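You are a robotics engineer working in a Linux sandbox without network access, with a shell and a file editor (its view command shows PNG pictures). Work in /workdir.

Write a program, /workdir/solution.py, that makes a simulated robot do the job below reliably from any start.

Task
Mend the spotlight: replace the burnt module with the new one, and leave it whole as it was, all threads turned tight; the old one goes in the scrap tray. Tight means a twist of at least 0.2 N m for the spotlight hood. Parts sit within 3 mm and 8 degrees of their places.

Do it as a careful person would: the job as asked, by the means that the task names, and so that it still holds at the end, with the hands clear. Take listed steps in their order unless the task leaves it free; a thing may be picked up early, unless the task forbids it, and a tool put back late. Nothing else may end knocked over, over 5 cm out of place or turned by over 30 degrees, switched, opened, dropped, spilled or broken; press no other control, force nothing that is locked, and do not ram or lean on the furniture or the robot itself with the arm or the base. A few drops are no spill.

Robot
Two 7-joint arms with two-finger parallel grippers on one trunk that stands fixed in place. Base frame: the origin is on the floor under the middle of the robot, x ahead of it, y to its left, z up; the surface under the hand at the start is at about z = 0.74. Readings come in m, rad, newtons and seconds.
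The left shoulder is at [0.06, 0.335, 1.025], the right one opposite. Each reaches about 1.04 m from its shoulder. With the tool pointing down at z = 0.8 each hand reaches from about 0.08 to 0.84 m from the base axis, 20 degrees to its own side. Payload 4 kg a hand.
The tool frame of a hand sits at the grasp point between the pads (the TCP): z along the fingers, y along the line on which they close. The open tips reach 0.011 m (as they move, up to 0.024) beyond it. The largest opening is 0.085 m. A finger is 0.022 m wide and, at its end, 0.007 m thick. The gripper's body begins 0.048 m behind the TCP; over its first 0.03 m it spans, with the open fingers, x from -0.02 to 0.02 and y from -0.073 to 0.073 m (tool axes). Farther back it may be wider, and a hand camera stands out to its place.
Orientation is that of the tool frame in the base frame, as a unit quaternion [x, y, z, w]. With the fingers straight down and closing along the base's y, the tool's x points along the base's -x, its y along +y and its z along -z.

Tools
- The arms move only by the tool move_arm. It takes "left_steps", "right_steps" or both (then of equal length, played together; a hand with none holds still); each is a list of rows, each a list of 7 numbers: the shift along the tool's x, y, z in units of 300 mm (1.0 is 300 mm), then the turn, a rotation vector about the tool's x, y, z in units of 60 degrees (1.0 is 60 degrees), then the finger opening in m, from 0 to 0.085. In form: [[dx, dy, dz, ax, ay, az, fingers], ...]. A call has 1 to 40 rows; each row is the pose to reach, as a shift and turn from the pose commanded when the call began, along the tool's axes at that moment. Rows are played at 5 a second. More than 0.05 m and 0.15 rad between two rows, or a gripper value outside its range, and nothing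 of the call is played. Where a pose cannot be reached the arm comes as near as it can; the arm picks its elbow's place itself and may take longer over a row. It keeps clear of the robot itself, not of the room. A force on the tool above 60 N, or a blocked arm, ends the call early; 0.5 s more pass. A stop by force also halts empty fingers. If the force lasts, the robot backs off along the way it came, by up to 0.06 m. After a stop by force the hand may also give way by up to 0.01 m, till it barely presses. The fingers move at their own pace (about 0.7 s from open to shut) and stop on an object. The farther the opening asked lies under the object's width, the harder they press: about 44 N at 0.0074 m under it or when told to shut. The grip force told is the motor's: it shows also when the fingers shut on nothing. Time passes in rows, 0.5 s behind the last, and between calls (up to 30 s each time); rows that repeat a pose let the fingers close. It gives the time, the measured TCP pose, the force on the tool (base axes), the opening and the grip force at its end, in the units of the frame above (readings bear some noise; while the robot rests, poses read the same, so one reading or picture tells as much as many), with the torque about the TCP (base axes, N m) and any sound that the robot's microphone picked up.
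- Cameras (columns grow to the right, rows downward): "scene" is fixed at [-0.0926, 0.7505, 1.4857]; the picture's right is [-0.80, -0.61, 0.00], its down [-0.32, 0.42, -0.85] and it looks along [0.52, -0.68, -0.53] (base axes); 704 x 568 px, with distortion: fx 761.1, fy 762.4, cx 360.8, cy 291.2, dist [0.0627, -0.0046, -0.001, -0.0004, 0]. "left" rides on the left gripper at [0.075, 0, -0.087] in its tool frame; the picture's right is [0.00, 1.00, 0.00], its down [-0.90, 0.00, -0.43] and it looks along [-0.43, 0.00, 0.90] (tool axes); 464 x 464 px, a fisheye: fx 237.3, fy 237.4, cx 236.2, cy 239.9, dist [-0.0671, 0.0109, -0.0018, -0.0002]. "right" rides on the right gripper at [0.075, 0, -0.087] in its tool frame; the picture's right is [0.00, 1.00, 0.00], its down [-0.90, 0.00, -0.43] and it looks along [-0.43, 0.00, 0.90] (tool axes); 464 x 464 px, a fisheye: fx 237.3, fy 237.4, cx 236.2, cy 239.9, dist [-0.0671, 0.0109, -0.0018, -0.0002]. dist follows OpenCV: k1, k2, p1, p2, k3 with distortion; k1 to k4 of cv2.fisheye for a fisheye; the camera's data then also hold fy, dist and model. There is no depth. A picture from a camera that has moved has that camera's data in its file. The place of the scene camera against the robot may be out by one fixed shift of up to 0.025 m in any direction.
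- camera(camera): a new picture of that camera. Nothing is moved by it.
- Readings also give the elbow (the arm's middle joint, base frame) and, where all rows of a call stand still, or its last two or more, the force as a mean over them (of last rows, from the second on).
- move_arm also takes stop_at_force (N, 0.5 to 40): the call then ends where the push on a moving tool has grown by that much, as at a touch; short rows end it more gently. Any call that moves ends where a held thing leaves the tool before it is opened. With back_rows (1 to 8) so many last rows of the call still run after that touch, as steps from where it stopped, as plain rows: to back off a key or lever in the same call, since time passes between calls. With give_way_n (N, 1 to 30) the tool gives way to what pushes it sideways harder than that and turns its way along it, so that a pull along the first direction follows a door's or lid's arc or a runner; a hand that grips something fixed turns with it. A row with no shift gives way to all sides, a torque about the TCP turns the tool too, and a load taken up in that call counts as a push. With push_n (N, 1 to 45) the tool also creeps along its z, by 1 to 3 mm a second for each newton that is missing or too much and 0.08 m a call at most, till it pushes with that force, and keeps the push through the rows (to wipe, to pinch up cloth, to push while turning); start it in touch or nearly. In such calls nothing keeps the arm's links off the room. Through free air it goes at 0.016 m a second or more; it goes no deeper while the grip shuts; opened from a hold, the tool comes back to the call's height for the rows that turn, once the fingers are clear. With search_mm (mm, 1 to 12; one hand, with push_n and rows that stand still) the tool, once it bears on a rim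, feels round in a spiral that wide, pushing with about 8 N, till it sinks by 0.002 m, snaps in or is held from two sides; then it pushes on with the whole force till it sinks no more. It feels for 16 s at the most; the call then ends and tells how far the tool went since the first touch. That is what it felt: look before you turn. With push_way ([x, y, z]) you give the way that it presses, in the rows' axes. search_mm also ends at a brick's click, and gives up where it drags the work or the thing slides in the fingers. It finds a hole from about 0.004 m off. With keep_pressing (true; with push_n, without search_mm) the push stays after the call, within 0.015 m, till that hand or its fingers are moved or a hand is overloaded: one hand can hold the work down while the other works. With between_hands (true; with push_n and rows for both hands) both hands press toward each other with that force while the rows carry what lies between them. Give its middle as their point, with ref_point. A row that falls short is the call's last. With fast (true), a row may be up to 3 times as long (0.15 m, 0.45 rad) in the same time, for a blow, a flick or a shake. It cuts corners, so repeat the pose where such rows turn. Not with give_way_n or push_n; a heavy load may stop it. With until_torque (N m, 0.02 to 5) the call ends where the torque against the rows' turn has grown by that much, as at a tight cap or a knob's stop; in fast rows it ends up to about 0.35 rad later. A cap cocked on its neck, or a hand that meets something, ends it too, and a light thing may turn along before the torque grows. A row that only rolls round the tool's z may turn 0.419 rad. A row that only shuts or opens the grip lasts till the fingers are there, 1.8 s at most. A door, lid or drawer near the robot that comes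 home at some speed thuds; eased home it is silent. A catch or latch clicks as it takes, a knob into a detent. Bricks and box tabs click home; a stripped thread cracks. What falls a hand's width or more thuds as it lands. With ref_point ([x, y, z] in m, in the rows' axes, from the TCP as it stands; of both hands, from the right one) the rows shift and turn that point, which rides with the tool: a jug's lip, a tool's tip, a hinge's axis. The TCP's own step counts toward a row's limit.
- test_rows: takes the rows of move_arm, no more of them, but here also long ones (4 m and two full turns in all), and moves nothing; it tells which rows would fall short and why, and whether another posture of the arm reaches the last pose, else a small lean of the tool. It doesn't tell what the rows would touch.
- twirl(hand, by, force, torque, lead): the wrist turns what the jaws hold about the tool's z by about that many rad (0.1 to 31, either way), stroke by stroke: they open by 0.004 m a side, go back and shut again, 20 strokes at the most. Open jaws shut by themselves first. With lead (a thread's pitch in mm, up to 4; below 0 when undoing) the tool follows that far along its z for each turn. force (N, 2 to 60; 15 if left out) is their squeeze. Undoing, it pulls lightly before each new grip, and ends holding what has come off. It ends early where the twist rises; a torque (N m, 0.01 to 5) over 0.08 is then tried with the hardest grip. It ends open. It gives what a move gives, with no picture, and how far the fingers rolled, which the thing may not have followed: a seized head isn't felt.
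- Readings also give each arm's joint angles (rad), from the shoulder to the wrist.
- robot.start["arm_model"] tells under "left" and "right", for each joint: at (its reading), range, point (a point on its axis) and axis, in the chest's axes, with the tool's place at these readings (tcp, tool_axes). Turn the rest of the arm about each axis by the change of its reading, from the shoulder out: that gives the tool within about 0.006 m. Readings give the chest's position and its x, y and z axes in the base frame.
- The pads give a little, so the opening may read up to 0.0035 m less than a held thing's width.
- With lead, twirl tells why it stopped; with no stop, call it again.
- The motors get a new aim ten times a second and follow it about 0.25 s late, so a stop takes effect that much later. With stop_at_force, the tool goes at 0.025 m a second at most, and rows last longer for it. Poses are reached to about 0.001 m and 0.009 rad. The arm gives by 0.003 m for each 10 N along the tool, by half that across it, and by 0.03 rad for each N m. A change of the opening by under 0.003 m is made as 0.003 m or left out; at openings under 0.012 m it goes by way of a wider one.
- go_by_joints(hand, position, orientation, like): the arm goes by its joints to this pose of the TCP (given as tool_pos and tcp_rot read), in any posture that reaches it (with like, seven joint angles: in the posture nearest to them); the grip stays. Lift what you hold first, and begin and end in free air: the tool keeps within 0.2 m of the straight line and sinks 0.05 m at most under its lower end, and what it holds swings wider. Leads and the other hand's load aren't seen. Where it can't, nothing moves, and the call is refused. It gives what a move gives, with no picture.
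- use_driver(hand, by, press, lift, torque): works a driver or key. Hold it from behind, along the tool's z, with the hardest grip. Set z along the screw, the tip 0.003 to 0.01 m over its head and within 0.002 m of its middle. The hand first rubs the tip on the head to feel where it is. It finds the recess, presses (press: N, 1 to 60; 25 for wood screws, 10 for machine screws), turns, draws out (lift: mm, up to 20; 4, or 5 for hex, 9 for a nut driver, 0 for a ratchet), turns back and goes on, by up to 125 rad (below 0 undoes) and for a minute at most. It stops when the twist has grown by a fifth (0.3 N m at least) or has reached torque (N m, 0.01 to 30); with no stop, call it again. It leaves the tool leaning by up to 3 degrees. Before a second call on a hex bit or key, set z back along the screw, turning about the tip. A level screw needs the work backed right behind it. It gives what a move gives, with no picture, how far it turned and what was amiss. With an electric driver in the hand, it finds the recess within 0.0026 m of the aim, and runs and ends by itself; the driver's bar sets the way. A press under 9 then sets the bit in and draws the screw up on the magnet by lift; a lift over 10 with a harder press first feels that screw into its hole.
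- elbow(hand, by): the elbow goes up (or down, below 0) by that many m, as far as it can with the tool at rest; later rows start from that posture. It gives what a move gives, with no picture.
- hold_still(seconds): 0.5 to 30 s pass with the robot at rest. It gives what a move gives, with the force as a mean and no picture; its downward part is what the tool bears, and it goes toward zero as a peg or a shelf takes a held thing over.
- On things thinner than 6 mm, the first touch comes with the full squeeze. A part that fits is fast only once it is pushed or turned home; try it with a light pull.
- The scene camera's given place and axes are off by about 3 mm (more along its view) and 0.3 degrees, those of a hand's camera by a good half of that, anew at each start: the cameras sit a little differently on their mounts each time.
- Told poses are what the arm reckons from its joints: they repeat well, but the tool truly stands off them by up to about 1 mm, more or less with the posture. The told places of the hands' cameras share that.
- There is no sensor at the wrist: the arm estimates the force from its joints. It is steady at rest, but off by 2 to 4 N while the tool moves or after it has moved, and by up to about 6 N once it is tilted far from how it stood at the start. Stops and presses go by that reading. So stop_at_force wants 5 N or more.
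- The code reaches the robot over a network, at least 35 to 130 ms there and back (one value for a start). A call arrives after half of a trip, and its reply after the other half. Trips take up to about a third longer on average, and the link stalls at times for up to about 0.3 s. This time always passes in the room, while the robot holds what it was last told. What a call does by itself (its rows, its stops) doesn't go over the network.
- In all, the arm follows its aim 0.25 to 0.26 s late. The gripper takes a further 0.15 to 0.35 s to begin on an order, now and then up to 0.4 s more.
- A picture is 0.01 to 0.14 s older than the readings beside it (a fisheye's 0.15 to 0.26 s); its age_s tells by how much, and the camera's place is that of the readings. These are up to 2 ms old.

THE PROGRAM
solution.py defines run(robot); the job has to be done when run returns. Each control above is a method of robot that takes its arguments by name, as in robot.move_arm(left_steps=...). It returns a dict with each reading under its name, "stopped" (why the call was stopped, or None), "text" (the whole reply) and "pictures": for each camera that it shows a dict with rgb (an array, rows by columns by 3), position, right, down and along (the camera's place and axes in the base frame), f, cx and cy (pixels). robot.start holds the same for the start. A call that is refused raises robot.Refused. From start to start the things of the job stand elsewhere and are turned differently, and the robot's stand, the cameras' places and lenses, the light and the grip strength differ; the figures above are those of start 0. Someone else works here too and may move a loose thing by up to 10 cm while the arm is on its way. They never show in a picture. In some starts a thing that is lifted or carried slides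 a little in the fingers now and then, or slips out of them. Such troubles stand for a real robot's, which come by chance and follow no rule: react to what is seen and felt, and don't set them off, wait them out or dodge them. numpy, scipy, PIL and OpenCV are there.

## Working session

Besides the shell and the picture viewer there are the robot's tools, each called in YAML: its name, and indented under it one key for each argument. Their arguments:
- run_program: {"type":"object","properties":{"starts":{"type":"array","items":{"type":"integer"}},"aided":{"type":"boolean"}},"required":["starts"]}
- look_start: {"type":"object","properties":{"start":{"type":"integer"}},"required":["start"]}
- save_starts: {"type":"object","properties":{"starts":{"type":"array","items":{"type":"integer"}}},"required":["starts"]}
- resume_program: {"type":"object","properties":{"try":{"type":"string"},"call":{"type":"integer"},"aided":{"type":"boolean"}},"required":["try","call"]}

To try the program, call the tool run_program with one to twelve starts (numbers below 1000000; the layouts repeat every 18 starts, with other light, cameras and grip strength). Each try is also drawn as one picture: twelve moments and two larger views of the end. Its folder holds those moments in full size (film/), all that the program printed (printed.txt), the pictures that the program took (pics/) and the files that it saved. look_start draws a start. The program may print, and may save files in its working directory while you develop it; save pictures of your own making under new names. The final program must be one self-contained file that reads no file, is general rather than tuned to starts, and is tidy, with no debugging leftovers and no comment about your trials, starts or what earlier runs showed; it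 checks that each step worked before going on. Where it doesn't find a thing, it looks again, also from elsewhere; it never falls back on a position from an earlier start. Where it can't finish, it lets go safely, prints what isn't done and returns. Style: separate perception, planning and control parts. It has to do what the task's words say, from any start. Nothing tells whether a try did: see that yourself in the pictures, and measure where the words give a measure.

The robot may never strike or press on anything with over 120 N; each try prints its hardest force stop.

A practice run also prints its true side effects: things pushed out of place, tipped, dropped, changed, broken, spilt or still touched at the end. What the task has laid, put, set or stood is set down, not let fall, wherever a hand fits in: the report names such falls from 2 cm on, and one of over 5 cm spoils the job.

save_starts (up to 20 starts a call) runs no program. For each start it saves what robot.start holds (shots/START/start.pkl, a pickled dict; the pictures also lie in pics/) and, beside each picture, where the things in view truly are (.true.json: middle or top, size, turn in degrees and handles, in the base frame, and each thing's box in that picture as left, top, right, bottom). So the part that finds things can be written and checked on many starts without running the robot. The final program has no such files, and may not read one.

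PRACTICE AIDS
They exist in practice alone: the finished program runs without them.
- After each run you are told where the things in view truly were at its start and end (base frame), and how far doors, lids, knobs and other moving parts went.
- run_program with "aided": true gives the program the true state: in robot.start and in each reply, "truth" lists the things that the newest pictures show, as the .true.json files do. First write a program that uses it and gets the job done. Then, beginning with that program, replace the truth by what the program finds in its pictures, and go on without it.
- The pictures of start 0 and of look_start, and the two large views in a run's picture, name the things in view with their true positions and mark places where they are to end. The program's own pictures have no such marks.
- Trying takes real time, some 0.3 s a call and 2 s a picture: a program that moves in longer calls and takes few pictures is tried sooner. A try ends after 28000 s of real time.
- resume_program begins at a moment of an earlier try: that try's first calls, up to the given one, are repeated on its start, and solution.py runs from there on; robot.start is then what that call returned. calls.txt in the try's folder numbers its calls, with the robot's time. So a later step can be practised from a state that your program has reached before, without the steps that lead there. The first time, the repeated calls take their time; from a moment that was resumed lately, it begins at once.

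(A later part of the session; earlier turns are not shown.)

View /tmp/e1.png

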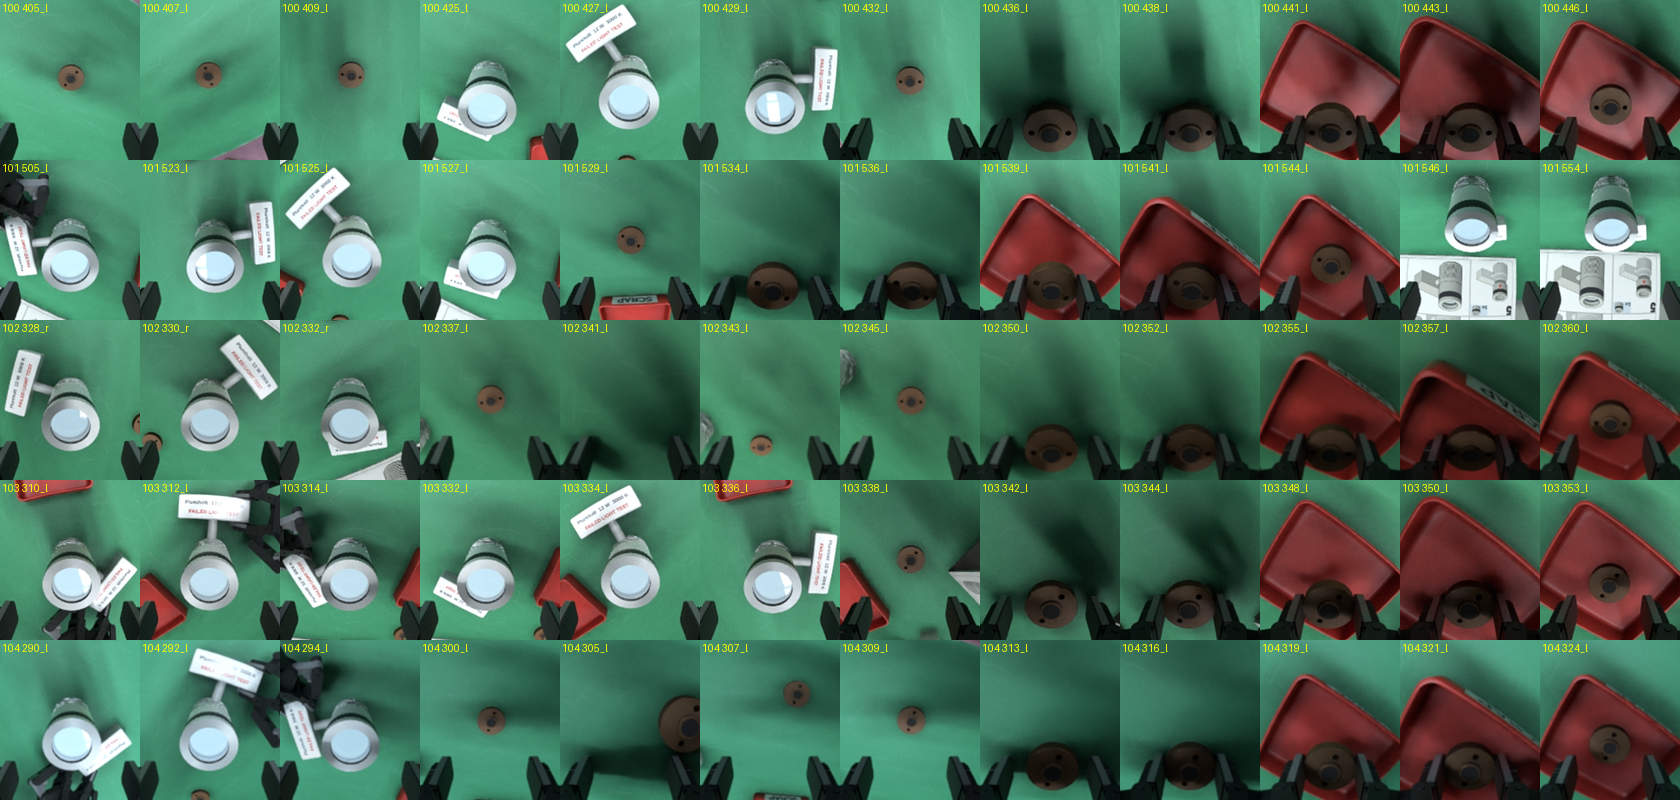

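View /tmp/e2.png

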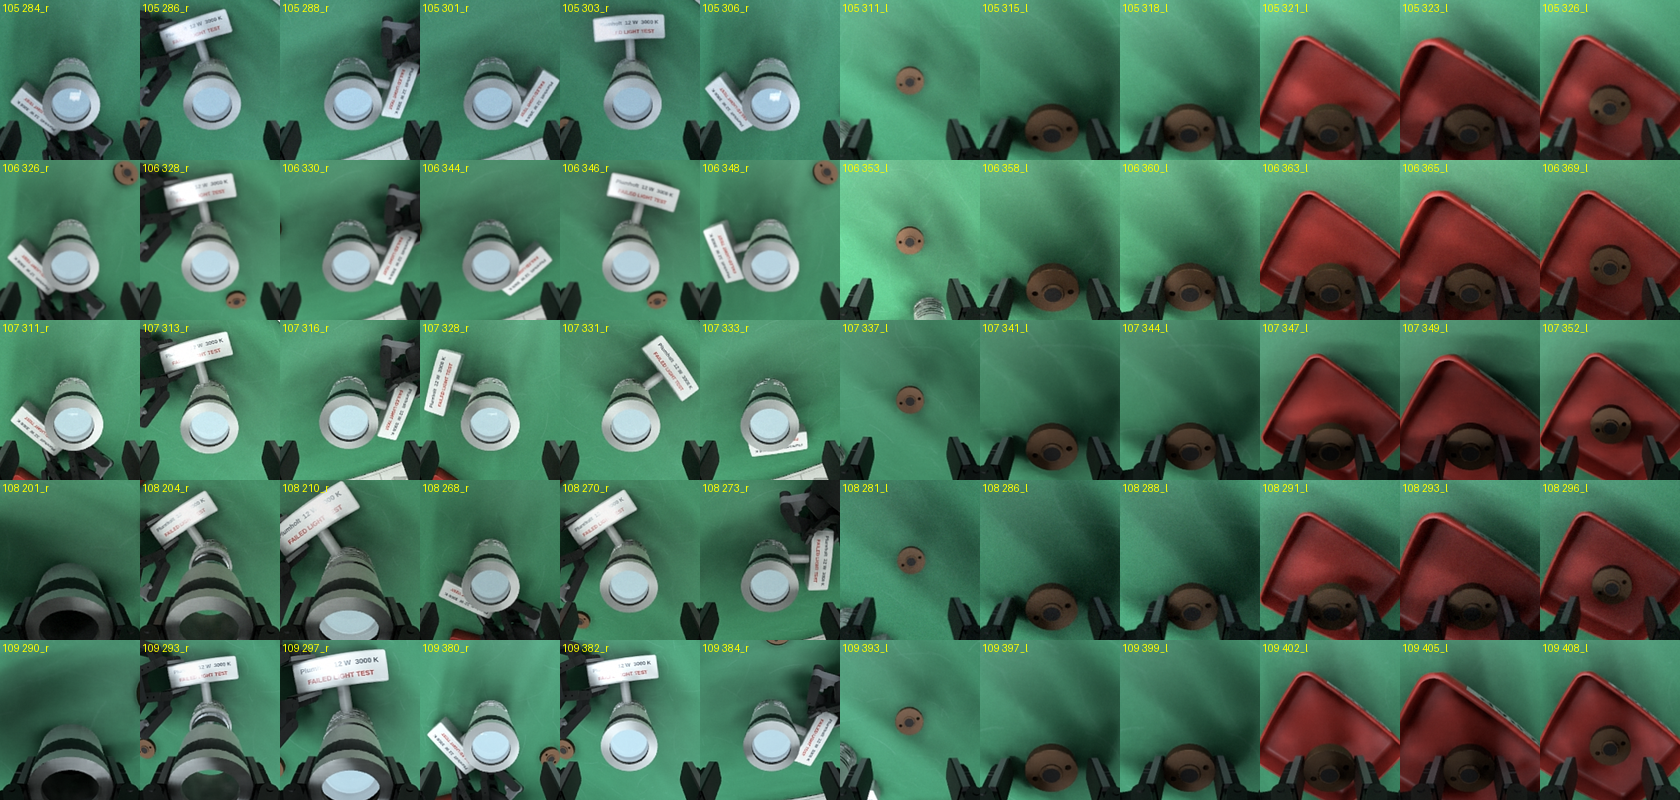

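```bash
cd /workdir && cat dev/src/a_common.py dev/src/d_control.py
```

```text
"""Replace the burnt module of a spotlight.

One hand holds the lamp by its driver box.  The other unscrews the hood, lifts out the optics (lens and
reflector) and the burnt module, sets the new module on its pins and closes the lamp again.  The burnt
module goes in the scrap tray.  Everything is found with the two hand cameras.  The lamp is inspected after
each step, and the next step follows from what is seen.
"""
import time
from contextlib import suppress
from dataclasses import dataclass, replace
from itertools import product

import cv2
import numpy as np
from scipy import ndimage
from scipy.spatial.transform import Rotation

# ======================================================================================================
# Geometry (metres, radians, base frame)
# ======================================================================================================

rad = np.radians
UP = np.array([0.0, 0.0, 1.0])
TABLE = 0.74


@dataclass(frozen=True)
class Part:
    """A round part of the lamp and the way in which it is taken."""
    name: str
    radius: float
    height: float
    seat: float             # height of its foot when it sits in the lamp
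    grip: float = 0.0228    # height of the TCP over its foot when it is held
    opening: float = 0.062  # finger opening to go round it
    squeeze: float = 0.033  # finger opening asked to hold it
    play: float = 0.0035    # if it is seen higher than this over its seat, it is not home

    @property
    def top(self):
        return self.seat + self.height


BODY = Part("lamp body", 0.029, 0.075, TABLE)
OLD = Part("burnt module", 0.021, 0.014, 0.808)
NEW = Part("new module", 0.021, 0.014, 0.808)
OPTICS = Part("lens and reflector", 0.0235, 0.031, 0.819, 0.0235, 0.068, 0.038, 0.0015)
REFLECTOR = replace(OPTICS, name="reflector", height=0.022)
LENS = replace(OPTICS, name="lens", height=0.013, seat=0.837, grip=0.0255)
HOOD = Part("hood", 0.029, 0.055, 0.800, 0.040, 0.085, 0.0, 0.0015)

PITCH, THREAD_LENGTH = 0.002, 0.006
PIN_OFFSET = 0.0139
BOX_OFFSET, BOX_LENGTH, BOX_WIDTH, BOX_TOP = 0.078, 0.100, 0.036, 0.773
TRAY_SIZE, TRAY_RIM, TRAY_FLOOR = (0.13, 0.11), 0.772, 0.744


class Trouble(Exception):
    """A step did not work."""


def unit(angle):
    return np.array([np.cos(angle), np.sin(angle), 0.0])


def bearing(vector):
    return float(np.arctan2(vector[1], vector[0]))


def wrap(angle, period=2 * np.pi):
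    return (angle + period / 2) % period - period / 2


def at(point, z):
    return np.array([point[0], point[1], z])


def apart(a, b):
    """Distance of two points as seen from above."""
    return float(np.hypot(a[0] - b[0], a[1] - b[1]))


@dataclass(frozen=True)
class Pose:
    """A pose of the TCP.  The fingers point down and lean towards `yaw`; the camera is on the other side."""
    position: np.ndarray
    yaw: float
    lean: float = 0.0

    @property
    def frame(self):
        return Rotation.from_euler("ZY", [self.yaw, np.pi - self.lean]).as_matrix()

    def level(self, z):
        return replace(self, position=at(self.position, z))

    def shifted(self, shift):
        return replace(self, position=self.position + shift)

    def backed(self, distance):
        return self.shifted(-distance * self.frame[:, 2])

    def turned(self, angle):
        return replace(self, yaw=self.yaw + angle)

    def towards(self, other, share):
        return Pose(self.position + share * (other.position - self.position),
                    self.yaw + share * (other.yaw - self.yaw), self.lean + share * (other.lean - self.lean))


@dataclass(frozen=True)
class Lamp:
    """The lamp's axis, and the direction in which its driver box lies."""
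    axis: np.ndarray
    heading: float

    @property
    def box(self):
        return at(self.axis + BOX_OFFSET * unit(self.heading), BOX_TOP)

    @property
    def pins(self):
        """Direction of the line through the two pins that carry the module."""
        return self.heading + np.pi / 2


@dataclass(frozen=True)
class Fallen:
    """A part as it has come to rest: its middle, and the direction from its foot to its top."""
    part: Part
    centre: np.ndarray
    axis: np.ndarray

    @property
    def tilt(self):
        return float(np.arccos(np.clip(self.axis[2], -1, 1)))


@dataclass(frozen=True)
class Tray:
    centre: np.ndarray
    angle: float

    def contains(self, point):
        along = [(point - self.centre) @ unit(self.angle + turn) for turn in (0, np.pi / 2)]
        return bool(np.all(np.abs(along) < np.array(TRAY_SIZE) / 2))


# ======================================================================================================
# Control
# ======================================================================================================

PICTURE_AGE = 0.3    # seconds by which a picture may be older than the readings


class Link:
    """The robot, its newest readings and its two arms."""

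    def __init__(self, robot):
        self.robot = robot
        self.readings = robot.start
        self.failed = []    # pairs of a side and a pose that it did not get to
        self.arms = {side: Arm(self, side) for side in (LEFT, RIGHT)}

    def call(self, control, **arguments):
        try:
            reply = getattr(self.robot, control)(**arguments)
        except self.robot.Refused as refusal:
            raise Trouble(f"{control} was refused: {refusal}") from refusal
        if "left_tool_pos" in reply:
            self.readings = reply
        return reply


class Arm:
    """One arm.  It keeps track of the commanded pose, from which the rows of a move are counted."""

    def __init__(self, link, side):
        self.link = link
        self.side = side
        self.opening = 0.085
        self.camera_offset = np.zeros(3)    # from the camera's told place to its true one, in tool axes
        self.calibrated = False
        self.part = None                    # what the fingers hold
        self.part_offset = None             # its foot in tool axes
        self.aim = side.pose(self.position)
        self.adopt_measured_pose()

    def reading(self, name):
        return np.array(self.link.readings[f"{self.side.name}_{name}"])

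    position = property(lambda self: self.reading("tool_pos"))
    frame = property(lambda self: Rotation.from_quat(self.reading("tcp_rot")).as_matrix())
    width = property(lambda self: float(self.reading("gripper_width")))
    twist = property(lambda self: float(self.reading("wrist_torque")[2]))
    foot = property(lambda self: self.position + self.frame @ self.part_offset)

    def note_part(self, part, foot):
        self.part, self.part_offset = part, self.frame.T @ (foot - self.position)

    def look(self):
        time.sleep(PICTURE_AGE)
        picture = self.link.call("camera", camera=self.side.name)["pictures"][self.side.name]
        return View(picture, self.frame, self.camera_offset)

    def look_at_part(self):
        """See how far the held part has slid.  Return the view."""
        view = self.look()
        self.note_part(self.part, find_slide(view, self.part, self.foot))
        return view

    def adopt_measured_pose(self):
        yaw = self.aim.yaw + wrap(bearing(self.frame[:, 1]) - np.pi / 2 - self.aim.yaw)
        lean = float(np.arctan2(self.frame[:, 2] @ unit(yaw), -self.frame[2, 2]))
        self.aim = Pose(self.position, yaw, self.aim.lean if abs(lean - self.aim.lean) < 0.06 else lean)
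        self.aim_frame = self.frame

    def is_at(self, pose, tolerance=0.004):
        askew = Rotation.from_matrix(self.frame @ pose.frame.T).magnitude()
        return np.linalg.norm(self.position - pose.position) < tolerance and askew < 0.06

    def holds(self, width):
        return abs(self.width - width) < 0.004

    def play(self, way, **options):
        """Play poses as the rows of one call.  Return why it was stopped, or None."""
        rows = [[*map(float, self.aim_frame.T @ (pose.position - self.aim.position) / 0.3),
                 *map(float, Rotation.from_matrix(self.aim_frame.T @ pose.frame).as_rotvec() / (np.pi / 3)),
                 float(self.opening)] for pose in way]
        stopped = self.link.call("move_arm", **{f"{self.side.name}_steps": rows}, **options)["stopped"]
        if not stopped:
            self.aim, self.aim_frame = way[-1], way[-1].frame
        elif "on the row's line" in stopped:
            line = way[-1].position - self.aim.position
            share = (self.position - self.aim.position) @ line / max(line @ line, 1e-12)
            self.aim = self.aim.towards(way[-1], np.clip(share, 0, 1))
        else:
            for arm in self.link.arms.values():
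                arm.adopt_measured_pose()
        if self.part and ("left the tool" in (stopped or "") or self.width < 2 * self.part.radius - 0.005):
            self.note_slip()
        return stopped

    def note_slip(self):
        """Feel what is left in the fingers: the lens may stay there when the reflector falls."""
        part, foot, self.part = self.part, self.foot, None
        self.set_fingers(part.squeeze)
        if self.holds(2 * part.radius):
            left = LENS if part is OPTICS else part
            self.note_part(left, foot + (left.seat - part.seat) * UP)
        raise Trouble(f"the {part.name} slipped in the fingers")

    def move(self, *poses, opening=None, step=0.04, turn=None, pause=True, **options):
        """Set the fingers, then go through the poses on straight lines, with a pause at each or at the last only.
        Return why it was stopped, or None."""
        last = self.aim
        way = [last] * (opening not in (None, self.opening) or not np.allclose(self.aim_frame, last.frame, atol=0.01))
        if opening is not None:
            self.opening = opening
        for pose in poses:
            distance = np.linalg.norm(pose.position - last.position)
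            only_rolls = distance < 1e-6 and pose.lean == last.lean == 0 and np.allclose(self.aim_frame[2, :2], 0)
            angle = np.hypot(pose.yaw - last.yaw, pose.lean - last.lean)
            count = max(1, int(np.ceil(max(distance / step, angle / (turn or (0.4 if only_rolls else 0.135))))))
            way += [last.towards(pose, (k + 1) / count) for k in range(count)] + [pose] * (pause or pose is poses[-1])
            last = pose
        while way:
            count = min(40, next((k for k, pose in enumerate(way) if abs(pose.yaw - self.aim.yaw) > 2.9), len(way)))
            stopped = self.play(way[:count], **options)
            if stopped:
                return stopped
            way = way[count:]
        return None

    def go(self, *poses, roughly=False, **options):
        """Move through free air and make sure that the hand arrived, if only roughly."""
        for attempt in range(2):
            stopped = self.move(*poses, **options)
            if stopped:
                raise self.failure(poses[-1], f"the {self.side.name} arm was {stopped}")
            if self.is_at(poses[-1]):
                return
            self.adopt_measured_pose()
            if roughly and np.linalg.norm(self.position - poses[-1].position) < 0.02:
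                return
            poses = poses[-1:]
        raise self.failure(poses[-1], f"the {self.side.name} hand did not get to {np.round(poses[-1].position, 3)}")

    def failure(self, pose, message):
        """Note a pose that is better not tried again."""
        self.link.failed.append((self.side, pose))
        return Trouble(message)

    def travel(self, goal, **options):
        """Rise, go across and come down on the goal."""
        height = TRAVEL if apart(self.aim.position, goal.position) > 0.03 else goal.position[2]
        start = self.aim.level(max(height, self.aim.position[2]))
        over = goal.level(max(height, goal.position[2]))
        way = [start] if start.position[2] > self.aim.position[2] + 0.002 else []
        spare = over.yaw - start.yaw
        spare -= np.clip(spare, *(np.array([-1, 1]) * (0.3 + 3.3 * apart(start.position, over.position))))
        if spare and start.lean == 0:
            way += [(way or [self.aim])[0].turned(spare)]
        way += [over] + ([goal] if over.position[2] > goal.position[2] else [])
        self.go(*way, **options)

    def settle(self, foot, yaw):
        """Bring the foot of the held part to a place, and take out what the joints' friction leaves over."""
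        pose = Pose(foot, yaw)
        self.go(pose.shifted(-pose.frame @ self.part_offset), step=0.01)
        for attempt in range(3):
            if apart(foot, self.foot) > 0.0004:
                self.move(self.aim.shifted(at(foot - self.foot, 0.0)))

    def feel(self, distance, force=7):
        """Go slowly up or (below 0) down by a distance.  Return whether something stopped the hand."""
        return self.move(self.aim.shifted(distance * UP), step=0.003, stop_at_force=force) is not None

    def lower(self, rest, force=7):
        """Lower the held part till it meets something, at the most a little under the height at which it rests."""
        self.feel(rest - 0.0055 - self.foot[2], force)
        self.look_at_part()
        if self.part is OPTICS and self.foot[2] < rest - 0.003:
            self.note_part(LENS, self.foot + (LENS.seat - OPTICS.seat) * UP)
            raise Trouble("the reflector is no longer under the lens")

    def turn_on(self):
        """Turn a small step the way that tightens a thread.  Return the twist."""
        self.move(self.aim.turned(-0.03))
        return self.twist

    def press_and_turn_on(self, angle):
        """Press what is gripped on the table, and turn it the way that tightens a thread.  Return the twist."""
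        twists = []
        for share in (0.6, 0.2, 0.2):
            way = [self.aim.turned(-share * angle * part) for part in ramp(np.arange(16), 7, 13)]
            self.play(way, push_n=25)
            twists.append(self.twist)
        return float(np.median(twists))

    def set_fingers(self, opening):
        self.opening = opening
        self.play([self.aim] * 2)

    def open_fingers(self, opening):
        """Let go, and stand still till the fingers are clear."""
        self.part, clear = None, min(opening - 0.002, self.width + 0.007)
        for attempt in range(3):
            self.set_fingers(opening)
            if self.width > clear:
                return
        raise Trouble(f"the {self.side.name} fingers did not open")

    def release(self, opening, height):
        """Open the fingers and rise to a height."""
        self.open_fingers(opening)
        self.go(self.aim.level(max(height, self.aim.position[2])), step=0.02)

    def take_posture(self, pose):
        """Go to a pose with the elbow up and the wrist in the middle of its range."""
        self.link.call("go_by_joints", hand=self.side.name, position=[float(x) for x in pose.position],
                       orientation=[float(x) for x in Rotation.from_matrix(pose.frame).as_quat()],
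                       like=self.side.posture(pose))
        self.aim, self.aim_frame = pose, pose.frame
        if not self.is_at(pose):
            self.adopt_measured_pose()
            raise Trouble(f"the {self.side.name} arm did not get into its posture")

    def withdraw(self):
        """Go out of the other arm's way and put the arm's joints in order."""
        if not self.is_at(self.side.rest):
            self.travel(self.side.rest, opening=0.085)
            self.take_posture(self.side.rest)
```

```bash
cd /workdir && cat dev/src/c_planning.py
```

```text
# ======================================================================================================
# Planning
# ======================================================================================================

UPPER_ARM, FOREARM, WRIST_TO_TCP = 0.42, 0.314, 0.3095
CAMERA = np.array([0.075, 0.0, -0.087])    # in tool axes
FULL_STRETCH = 0.724    # shoulder to wrist, with the elbow still a little bent
WORKING_STRETCH, EASY_STRETCH, LEAST_STRETCH = 0.705, 0.70, 0.29
TRAVEL = 0.905          # TCP height at which an empty hand passes over everything
AMPLE = 0.025           # more clearance than this is no better
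HEADROOM = 0.02         # kept under a carried part, which may slide in the fingers
HOLD_LEAN, SLIDING_LEAN = rad(35), rad(25)
HOLD_OPENING, REGRIP_OPENING = 0.056, 0.068    # round the driver box, and round the hood between two strokes
TIP_LENGTH, FINGER_WIDTH = 0.022, 0.022    # how far gripping fingers reach beyond the TCP, and how wide they are
TIPPING_LEANS = rad(25), rad(-65)          # the leans at which the hand still keeps clear of the table
ROLLS = rad(10), rad(300)      # the wrist's range
STROKE = rad(170), rad(290)    # wrist rolls between which the camera keeps away from the holding hand


def finger_depth(lean):
    """How far leaning fingers reach below the TCP."""
    return TIP_LENGTH * np.cos(lean) + FINGER_WIDTH / 2 * abs(np.sin(lean))


@dataclass(frozen=True)
class Side:
    """Where an arm stands and what it reaches."""
    name: str
    sign: int

    @property
    def shoulder(self):
        return np.array([0.06, 0.335 * self.sign, 1.025])

    @property
    def rest(self):
        return self.pose(np.array([0.35, 0.46 * self.sign, 0.98]))

    def outward(self, point):
        return bearing(point - self.shoulder)

    def pose(self, point, roll=rad(20), lean=0.0):
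        """The wrist's roll is counted from the arm's own direction."""
        return Pose(point, self.outward(point) + self.sign * roll, lean)

    def roll(self, pose):
        return self.sign * (pose.yaw - self.outward(pose.position))

    def stretch(self, pose):
        return float(np.linalg.norm(pose.backed(WRIST_TO_TCP).position - self.shoulder))

    def reaches(self, pose, stretch=FULL_STRETCH):
        """Whether the arm gets to a pose while the other one rests."""
        return (LEAST_STRETCH <= self.stretch(pose) <= stretch
                and apart(pose.position, OTHER[self].rest.position) > 0.25)

    def vantage_points(self, place):
        """Points over or nearly over a place at which the upright hand can turn about."""
        points = at(place, TRAVEL) + around(0.15, 0.01)[:, None] * unit(self.outward(place))
        return [point for point in points if self.reaches(Pose(point, 0.0), EASY_STRETCH)]

    def pull(self, place):
        """The shift that brings a place to where the upright hand can work over it."""
        if self.stretch(Pose(at(place, TRAVEL), 0.0)) < WORKING_STRETCH:
            return np.zeros(3)
        return at([place, *self.vantage_points(place)][-1] - place, 0.0)

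    def posture(self, pose):
        """Rough joint angles of the elbow-up posture at a pose."""
        angles = [-self.sign * self.outward(pose.position), 0.5, -0.2, 1.4, 0.1, 1.3, 2.9 - self.roll(pose)]
        return [float(angle) for angle in angles]

    def spheres(self, pose, opening):
        """The hand and the forearm as spheres: rows of x, y, z, radius."""
        fingers = np.array([[0, opening / 2 + 0.006, 0.008, 0.013], [0, opening / 2 + 0.016, -0.025, 0.017],
                            [0, 0.053, -0.065, 0.023]])
        hand = np.vstack([fingers, fingers * [1, -1, 1, 1], [0.078, 0, -0.095, 0.033], [-0.05, 0, -0.13, 0.022],
                          [0, 0, -0.10, 0.045], [0, 0, -0.17, 0.05], [0, 0, -0.24, 0.055], [0, 0, -WRIST_TO_TCP, 0.06]])
        hand[:, :3] = pose.position + hand[:, :3] @ pose.frame.T
        wrist = hand[-1, :3]
        stretch = np.linalg.norm(wrist - self.shoulder)
        along = (stretch ** 2 + UPPER_ARM ** 2 - FOREARM ** 2) / (2 * stretch)
        elbow = (self.shoulder + along / stretch * (wrist - self.shoulder)
                 + np.sqrt(max(0.0, UPPER_ARM ** 2 - along ** 2)) * UP)
        return np.vstack([hand, [[*point, 0.06] for point in np.linspace(wrist, elbow, 6)[1:]]])

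    def grasp(self, part, foot, roll=rad(20), lean=0.0):
        """The pose at which the pads lie on a part's sides."""
        height = max(part.grip, finger_depth(lean))
        pose = self.pose(foot + height * UP, roll, lean)
        return pose.shifted(-min(height - part.height / 2, 0.02) * np.tan(lean) * unit(pose.yaw))

    def hold(self, lamp):
        """The pose at which the hand holds the near end of the driver box, leaning away from the lamp."""
        yaw = wrap(lamp.heading - self.sign * np.pi / 2)
        return Pose(at(lamp.box - 0.045 * unit(yaw), 0.77), yaw, HOLD_LEAN)


LEFT, RIGHT = Side("left", 1), Side("right", -1)
OTHER = {LEFT: RIGHT, RIGHT: LEFT}


def block_posts(centre, angle, size, top, radius=0.012):
    """A rectangular block as upright posts: rows of x, y, top, radius."""
    steps = [np.linspace(-1, 1, int(edge / 0.015) + 1) * (edge / 2 - radius) for edge in size]
    return at(centre, top) @ np.eye(3, 4) + lattice(*steps, [radius]) @ np.array(
        [[*unit(angle), 0], [*unit(angle + np.pi / 2), 0], [0, 0, 0, 1]])


def box_posts(lamp):
    return block_posts(lamp.box, lamp.heading, (BOX_WIDTH, BOX_LENGTH), BOX_TOP)


def tray_posts(tray):
    return np.vstack([block_posts(tray.centre + sign * (across / 2 - 0.004) * unit(angle), angle, (0.008, along),
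                                  TRAY_RIM, 0.004)
                      for angle, (across, along) in ((tray.angle, TRAY_SIZE), (tray.angle + np.pi / 2, TRAY_SIZE[::-1]))
                      for sign in (-1, 1)])


def line_of_sight(pose, part, foot):
    """Spheres that fill the room between the hand's camera and the top of a part."""
    return np.linspace([*(pose.position + pose.frame @ CAMERA), 0.0], [*(foot + part.height * UP), part.radius], 8)[2:6]


def gaps_beside(spheres, posts):
    return np.linalg.norm(spheres[:, None, :2] - posts[None, :, :2], axis=2) - posts[None, :, 3]


@dataclass
class Bench:
    """What is known to stand on the table, and the plans that follow from it."""
    lamp: Lamp
    tray: Tray
    stack: list                  # the parts that make up the lamp, from the body upwards
    places: dict                 # part -> place of its foot, for the loose parts and the lamp's top part
    failed: list                 # pairs of a side and a pose that it did not get to
    bare: np.ndarray = ()        # points of the table on which things may be put
    border: np.ndarray = ()      # points at which something else stands on the table
    taken: np.ndarray = None     # spheres that the holding arm or the turning box takes up

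    @property
    def loose(self):
        return [part for part in self.places if part not in self.stack]

    @property
    def missing(self):
        present = self.stack + self.loose
        present += [REFLECTOR, LENS] * (OPTICS in present)
        return [part for part in (OLD, NEW, REFLECTOR, LENS, HOOD) if part not in present]

    @property
    def next_part(self):
        options = {BODY: [NEW], NEW: [OPTICS, REFLECTOR], REFLECTOR: [LENS], OPTICS: [HOOD]}[self.stack[-1]]
        return next(part for part in options if part in self.loose)

    @property
    def ceiling(self):
        """The height over which no loose part is met, wherever it may have been moved."""
        return max([TABLE] + [self.places[part][2] + part.height for part in self.loose])

    @property
    def safe_height(self):
        """The TCP height down to which open fingers meet nothing that may have been moved."""
        return max(self.ceiling, self.stack[-1].top if self.taken is None else TABLE) + 0.03

    @property
    def tray_side(self):
        return min((LEFT, RIGHT), key=lambda side: apart(side.shoulder, self.tray.centre))

    def note_top(self, top, foot):
        """Take note of the part that is seen on top of the lamp.  What was thought to lie over it is lost."""
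        module = top if top in (OLD, NEW) else NEW if NEW in self.stack else OLD
        self.places = {part: self.places[part] for part in self.loose} | {top: foot}
        self.stack = {BODY: [], module: [BODY], HOOD: [BODY, module, OPTICS]}.get(top, [BODY, module]) + [top]

    def ground(self, point):
        return at(point, TRAY_FLOOR if self.tray.contains(point) else TABLE)

    def posts(self, without=()):
        """The things on the table as upright posts: rows of x, y, top, radius."""
        posts = [[[*self.places[part][:2], self.places[part][2] + part.height, part.radius]]
                 for part in self.loose if part not in without]
        if BODY not in without:
            posts += [[[*self.lamp.axis[:2], self.stack[-1].top, BODY.radius]], box_posts(self.lamp)]
        return np.vstack(posts + [tray_posts(self.tray)])

    def clearance(self, spheres, without=()):
        """Least gap between the spheres and the things.  What stands at the border leans away from the table."""
        posts = self.posts(without)
        beside, above = gaps_beside(spheres, posts), spheres[:, None, 2] - posts[None, :, 2]
        gaps = [np.where(above > 0, np.hypot(np.maximum(beside, 0), above), beside).min(axis=1)]
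        if len(self.border):
            beside = np.linalg.norm(spheres[:, None, :2] - self.border[None], axis=2).min(axis=1)
            gaps.append(beside + 0.35 * (spheres[:, 2] - TABLE))
        if self.taken is not None:
            gaps.append((np.linalg.norm(spheres[:, None, :3] - self.taken[None, :, :3], axis=2)
                         - self.taken[None, :, 3]).min(axis=1))
        return float((np.min(gaps, axis=0) - spheres[:, 3]).min())

    def crowding(self, spheres, without=()):
        """The cost of too little clearance: 0 where it is ample, over 10 where there is none."""
        room = min(AMPLE, self.clearance(spheres, without))
        return 100 * (AMPLE - room) + 10 * (room < 0.002)

    def doubt(self, side, pose):
        """The cost of being like poses that have failed."""
        return 2.5 * sum(side is other_side and apart(pose.position, other.position) < 0.03
                         and abs(pose.yaw - other.yaw) < rad(25) for other_side, other in self.failed)

    def grasps(self, side, part, foot, upright=False):
        """All ways to take or to put a part whose foot is at a place, as pairs of cost and pose."""
        without = (part, BODY) if foot[2] > TRAY_RIM else (part,)
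        options = []
        for lean in rad([0] if upright else [0, 8, 16, 24, 32]):
            for roll in np.linspace(*ROLLS, 30) if lean == 0 else rad([0, 10, 20, 30, 40, 160, 180, 200]):
                pose = side.grasp(part, foot, roll, lean)
                if side.reaches(pose.shifted(0.05 * UP)):
                    hidden = self.clearance(line_of_sight(pose, part, foot), without) < 0
                    cost = self.crowding(side.spheres(pose, part.opening), without) + self.doubt(side, pose)
                    options.append((cost + 2 * lean + 3 * hidden, pose))
        return options

    def best_grasp(self, side, part, foot, present, upright=False):
        """The cheapest grasp from the hand's present pose and its cost, which is infinite where there is none."""
        options = [(cost + 0.1 * abs(pose.yaw - present.yaw), pose)
                   for cost, pose in self.grasps(side, part, foot, upright)]
        return min(options, key=lambda option: option[0], default=(np.inf, None))

    def keyed_grasp(self, side, holes, present):
        """The cheapest grasp of the new module from which the wrist can bring its holes over the pins."""
        options = []
        for cost, pose in self.grasps(side, NEW, self.places[NEW], upright=True):
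            yaw = self.seating_yaw(side, pose.yaw + self.lamp.pins - holes)
            seating = Pose(at(self.lamp.axis, NEW.seat + NEW.grip), yaw)
            cost += self.crowding(side.spheres(seating, NEW.opening), (BODY,))
            options.append((cost + 0.1 * abs(pose.yaw - present.yaw) + 0.15 * abs(yaw - pose.yaw), pose))
        return min(options, key=lambda option: option[0], default=(np.inf, None))

    def seating_yaw(self, side, yaw):
        """Of the yaws that differ by half turns, the one that keeps the camera farthest from the holding hand."""
        middle = side.pose(self.lamp.axis, ROLLS[1] - np.pi / 2).yaw
        return middle + wrap(yaw - middle, np.pi)

    def route(self, side, part, start, goal, floor):
        """Poses that carry a part from over `start` to over `goal`: straight, or round what is high."""
        across = unit(bearing(goal.position - start.position) + np.pi / 2)
        straight, *bent = (self.way(side, part, [start, start.towards(goal, 0.5).shifted(shift * across), goal], floor)
                           for shift in (0.0, -0.08, 0.08, -0.16, 0.16))
        free = [way for way in bent if all(
            side.reaches(pose, EASY_STRETCH) and self.clearance(side.spheres(pose, 2 * part.radius), (part,)) > 0.01
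            for pose in way[len(way) // 4:-len(way) // 4])]
        return min([straight, *free], key=lambda way: sum((pose.position[2] - part.grip - TABLE) ** 2 for pose in way))

    def way(self, side, part, corners, floor):
        """Poses along straight lines between the corners, as low as the things on the way allow."""
        line = corners[:1]
        for start, end in zip(corners, corners[1:]):
            count = 1 + int(max(apart(start.position, end.position) / 0.015, abs(end.yaw - start.yaw) / 0.1,
                                abs(end.lean - start.lean) / 0.07))
            line += [start.towards(end, (step + 1) / count) for step in range(count)]
        posts = np.vstack([self.posts((part,)), [0.0, 0.0, max(floor, self.ceiling), 10.0]])
        heights = []
        for pose in line:
            spheres = np.vstack([side.spheres(pose, 2 * part.radius),
                                 [*(pose.position + (part.radius - part.grip) * UP), part.radius]])
            rise = posts[None, :, 2] + HEADROOM - (spheres[:, 2] - spheres[:, 3])[:, None]
            heights.append(pose.position[2] + rise[gaps_beside(spheres, posts) < spheres[:, 3:] + 0.02].max())
        heights[0] = max(heights[0], line[0].position[2])
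        steps = np.arange(len(line))
        return [pose.level(np.max(heights - 0.02 * np.abs(steps - step))) for step, pose in enumerate(line)]

    def leads_to_lamp(self, side, part, foot):
        """Whether the straight way from a place to the lamp leaves room for a hand."""
        return all(self.clearance(side.spheres(side.pose(point, np.mean(STROKE)), 0.04), (BODY, part)) > 0
                   for point in np.linspace(at(foot, TRAVEL), at(self.lamp.axis, TRAVEL), 6))

    def is_handy(self, side, part, foot):
        """Whether a hand can take a part upright, at many rolls if it is keyed, and carry it to the lamp."""
        easy = sum(cost < 0.8 for cost, pose in self.grasps(side, part, foot, upright=True))
        return easy >= (12 if part is NEW else 3) and self.leads_to_lamp(side, part, foot)

    def is_in_the_way(self, part):
        return self.clearance(np.array([[*self.places[part], part.radius]]), (part, BODY)) < 0.012

    def has_room(self, place, radius=0.07):
        return self.clearance(np.array([[*at(place, TABLE), radius]])) > 0

    def admits(self, foot):
        """Whether a loose part can be at a place at which it seems to be seen."""
        return foot is not None and self.clearance(np.array([[*foot, 0.015]]), self.loose) > 0

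    def rule_out(self, place):
        self.bare = self.bare[np.linalg.norm(self.bare - at(place, TABLE), axis=1) > 0.09]

    def parking(self, side, part, present, future, taker):
        """The pose at which a hand puts down the part that it holds: near by, and handy for the side that takes it
        again on the `future` bench."""
        def detour(place):
            return 10 * apart(place, present.position) + 3 * apart(place, self.lamp.axis) + 2 * place[0]

        fallback = None
        for place in sorted(self.bare, key=detour):
            if not (self.has_room(place) and future.has_room(place)):
                continue
            options = [(cost + 0.3 * abs(pose.yaw - present.yaw), pose) for cost, pose in self.grasps(side, part, place)
                       if cost - 2 * pose.lean < 0.5 and abs(pose.lean - present.lean) < 0.01]
            if options:
                pose = min(options, key=lambda option: option[0])[1]
                if taker.reaches(Pose(at(place, 0.86), 0.0), EASY_STRETCH) and future.is_handy(taker, part, place):
                    return pose
                fallback = fallback or pose
        if fallback is None:
            raise Trouble(f"there is no room on the table for the {part.name}")
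        return fallback

    def tipping_grasp(self, fallen):
        """The side and the pose at which a fallen part is taken, and the lean at which it is then put down a
        quarter turn nearer to upright.  The hand tips it by raising the camera."""
        flat, steep = fallen.tilt > rad(150), fallen.tilt > rad(110)
        options = []
        for side, lean in product((LEFT, RIGHT), (0.0, TIPPING_LEANS[0])):
            rise = max(0.012, self.ground(fallen.centre)[2] + finger_depth(lean) + 0.001 - fallen.centre[2])
            top_at_camera = side.roll(Pose(fallen.centre, bearing(-fallen.axis)))
            for roll in np.linspace(*ROLLS, 30) if flat else (top_at_camera + np.array([0, np.pi])) % (2 * np.pi):
                pose = side.pose(fallen.centre, roll, lean).backed(rise / np.cos(lean))
                wrong_way = not flat and unit(pose.yaw) @ fallen.axis > 0
                if roll <= ROLLS[1] and side.reaches(pose) and side.reaches(pose.level(TRAVEL)):
                    cost = (self.crowding(side.spheres(pose, fallen.part.opening), (fallen.part,))
                            + self.doubt(side, pose) + 4 * wrong_way + 3 * (steep != (lean > 0))
                            + 0.2 * abs(roll - rad(60)) + 2 * abs(side.stretch(pose) - 0.45))
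                    turn = rad(90) if flat or wrong_way else fallen.tilt - rad(90) * steep
                    options.append((cost, side, pose, max(TIPPING_LEANS[1], lean - turn)))
        cost, *plan = min(options, key=lambda option: option[0], default=[np.inf])
        if cost > 12:
            raise Trouble(f"the {fallen.part.name} has fallen where no hand can take it")
        return plan

    def tipping_place(self, side, lean):
        """A pose low over free table at which the hand can lean far over to its own side."""
        for place in sorted(self.bare, key=lambda place: apart(place, [0.44, 0.2 * side.sign])):
            pose = side.pose(at(place, TABLE + 0.025), rad(100), lean)
            if self.has_room(place, 0.09) and self.clearance(side.spheres(pose, 0.085)) > AMPLE:
                return pose
        raise Trouble("there is no room on the table to tip a part over")

    def moving(self, lamp, holder=None):
        """The bench with the lamp slid to a place and turned to a heading, and with the room taken that this and
        the hold need."""
        stages = ([replace(self.lamp, axis=axis) for axis in np.linspace(self.lamp.axis, lamp.axis, 3)[:-1]]
                  + [replace(lamp, heading=heading) for heading in np.linspace(self.lamp.heading, lamp.heading, 10)])
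        taken = np.vstack([box_posts(stage) for stage in stages] + [[*lamp.axis, BODY.radius]])
        taken[:, 2] = TABLE + 0.01
        if holder:
            taken = np.vstack([taken, holder.spheres(holder.hold(lamp), HOLD_OPENING)])
        return replace(self, lamp=lamp, taken=taken)

    def at_work(self, worker, heading):
        """The bench as it is while one side works on the lamp and the other holds it."""
        return self.moving(Lamp(self.lamp.axis + worker.pull(self.lamp.axis), heading), OTHER[worker])

    def choose_roles(self):
        """The working side, and the heading to which the lamp is turned for the other side to hold it."""
        options = []
        for worker, turn in product((RIGHT, LEFT), rad(np.arange(-150, 151, 5))):
            holder, future = OTHER[worker], self.at_work(worker, self.lamp.heading + turn)
            hold = holder.hold(future.lamp)
            if not rad(-10) <= holder.roll(hold) <= rad(50):
                continue
            stretch = worker.stretch(Pose(at(self.lamp.axis, TRAVEL), 0.0))
            cost = (abs(turn) + 0.4 * (abs(turn) > 0.01) + 30 * max(0, stretch - 0.69) + 3 * (stretch > WORKING_STRETCH)
                    + 100 * max(0, holder.stretch(hold.backed(0.07)) - EASY_STRETCH)
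                    + replace(self, taken=None).crowding(future.taken, (BODY, *self.loose))
                    + 0.9 * (future.is_in_the_way(NEW) or not future.is_handy(worker, NEW, self.places[NEW])))
            options.append((cost, worker, future.lamp.heading))
        return min(options, key=lambda option: option[0])[1:]
```

```bash
cd /workdir && ls runs/037_start101; head -c 1500 runs/037_start101/calls.txt; wc runs/037_start101/calls.txt; df -h . | tail -1; du -sh runs
```

```text
calls.txt
film
film.png
pics
printed.txt
solution.py
1 1.9 s go_by_joints
2 4.2 s go_by_joints
3 4.5 s camera
4 5.0 s camera
5 12.5 s move_arm
6 14.5 s go_by_joints
7 17.9 s move_arm
8 18.2 s camera
9 19.4 s move_arm
10 28.0 s move_arm
11 28.9 s move_arm
12 29.3 s camera
13 32.0 s move_arm
14 32.3 s camera
15 32.8 s camera
16 52.7 s move_arm
17 56.7 s move_arm
18 57.0 s camera
19 60.0 s move_arm
20 60.3 s camera
21 61.7 s move_arm
22 63.1 s move_arm
23 68.2 s move_arm
24 70.3 s go_by_joints
25 73.8 s move_arm
26 74.2 s camera
27 76.1 s move_arm
28 80.1 s move_arm
29 82.2 s move_arm
30 83.9 s move_arm
31 85.5 s move_arm
32 87.0 s move_arm
33 88.4 s move_arm
34 88.8 s camera
35 91.3 s move_arm
36 91.7 s camera
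37 94.4 s move_arm
38 94.8 s camera
39 97.9 s move_arm
40 98.2 s camera
41 103.8 s move_arm
42 107.8 s move_arm
43 109.9 s move_arm
44 113.2 s move_arm
45 114.6 s move_arm
46 116.2 s move_arm
47 118.1 s move_arm
48 118.5 s camera
49 121.2 s move_arm
50 121.5 s camera
51 124.6 s move_arm
52 125.0 s camera
53 127.5 s move_arm
54 132.5 s move_arm
55 132.8 s camera
56 136.7 s move_arm
57 138.7 s move_arm
58 140.7 s move_arm
59 141.1 s camera
60 143.8 s move_arm
61 144.1 s camera
62 147.2 s move_arm
63 147.6 s camera
64 151.2 s move_arm
65 155.1 s move_arm
66 157.2 s move_arm
67 161.2 s move_arm
68 162.5 s move_arm
69 164.9 s move_arm
70 166.8 s move_arm
71 170.8 s move_arm
72 172.1 s move_arm
73 174.9 s move_arm
74 177.0 s move_arm
75 181.0 s move_arm
76 182.3 s move_arm
77 185.1 s move_arm
78 187.0 s move_arm
79 191.0 s move_a  503  2012 10268 runs/037_start101/calls.txt
/dev/vda        252G  5.5G   76G   7% /
1.8G	runs
```

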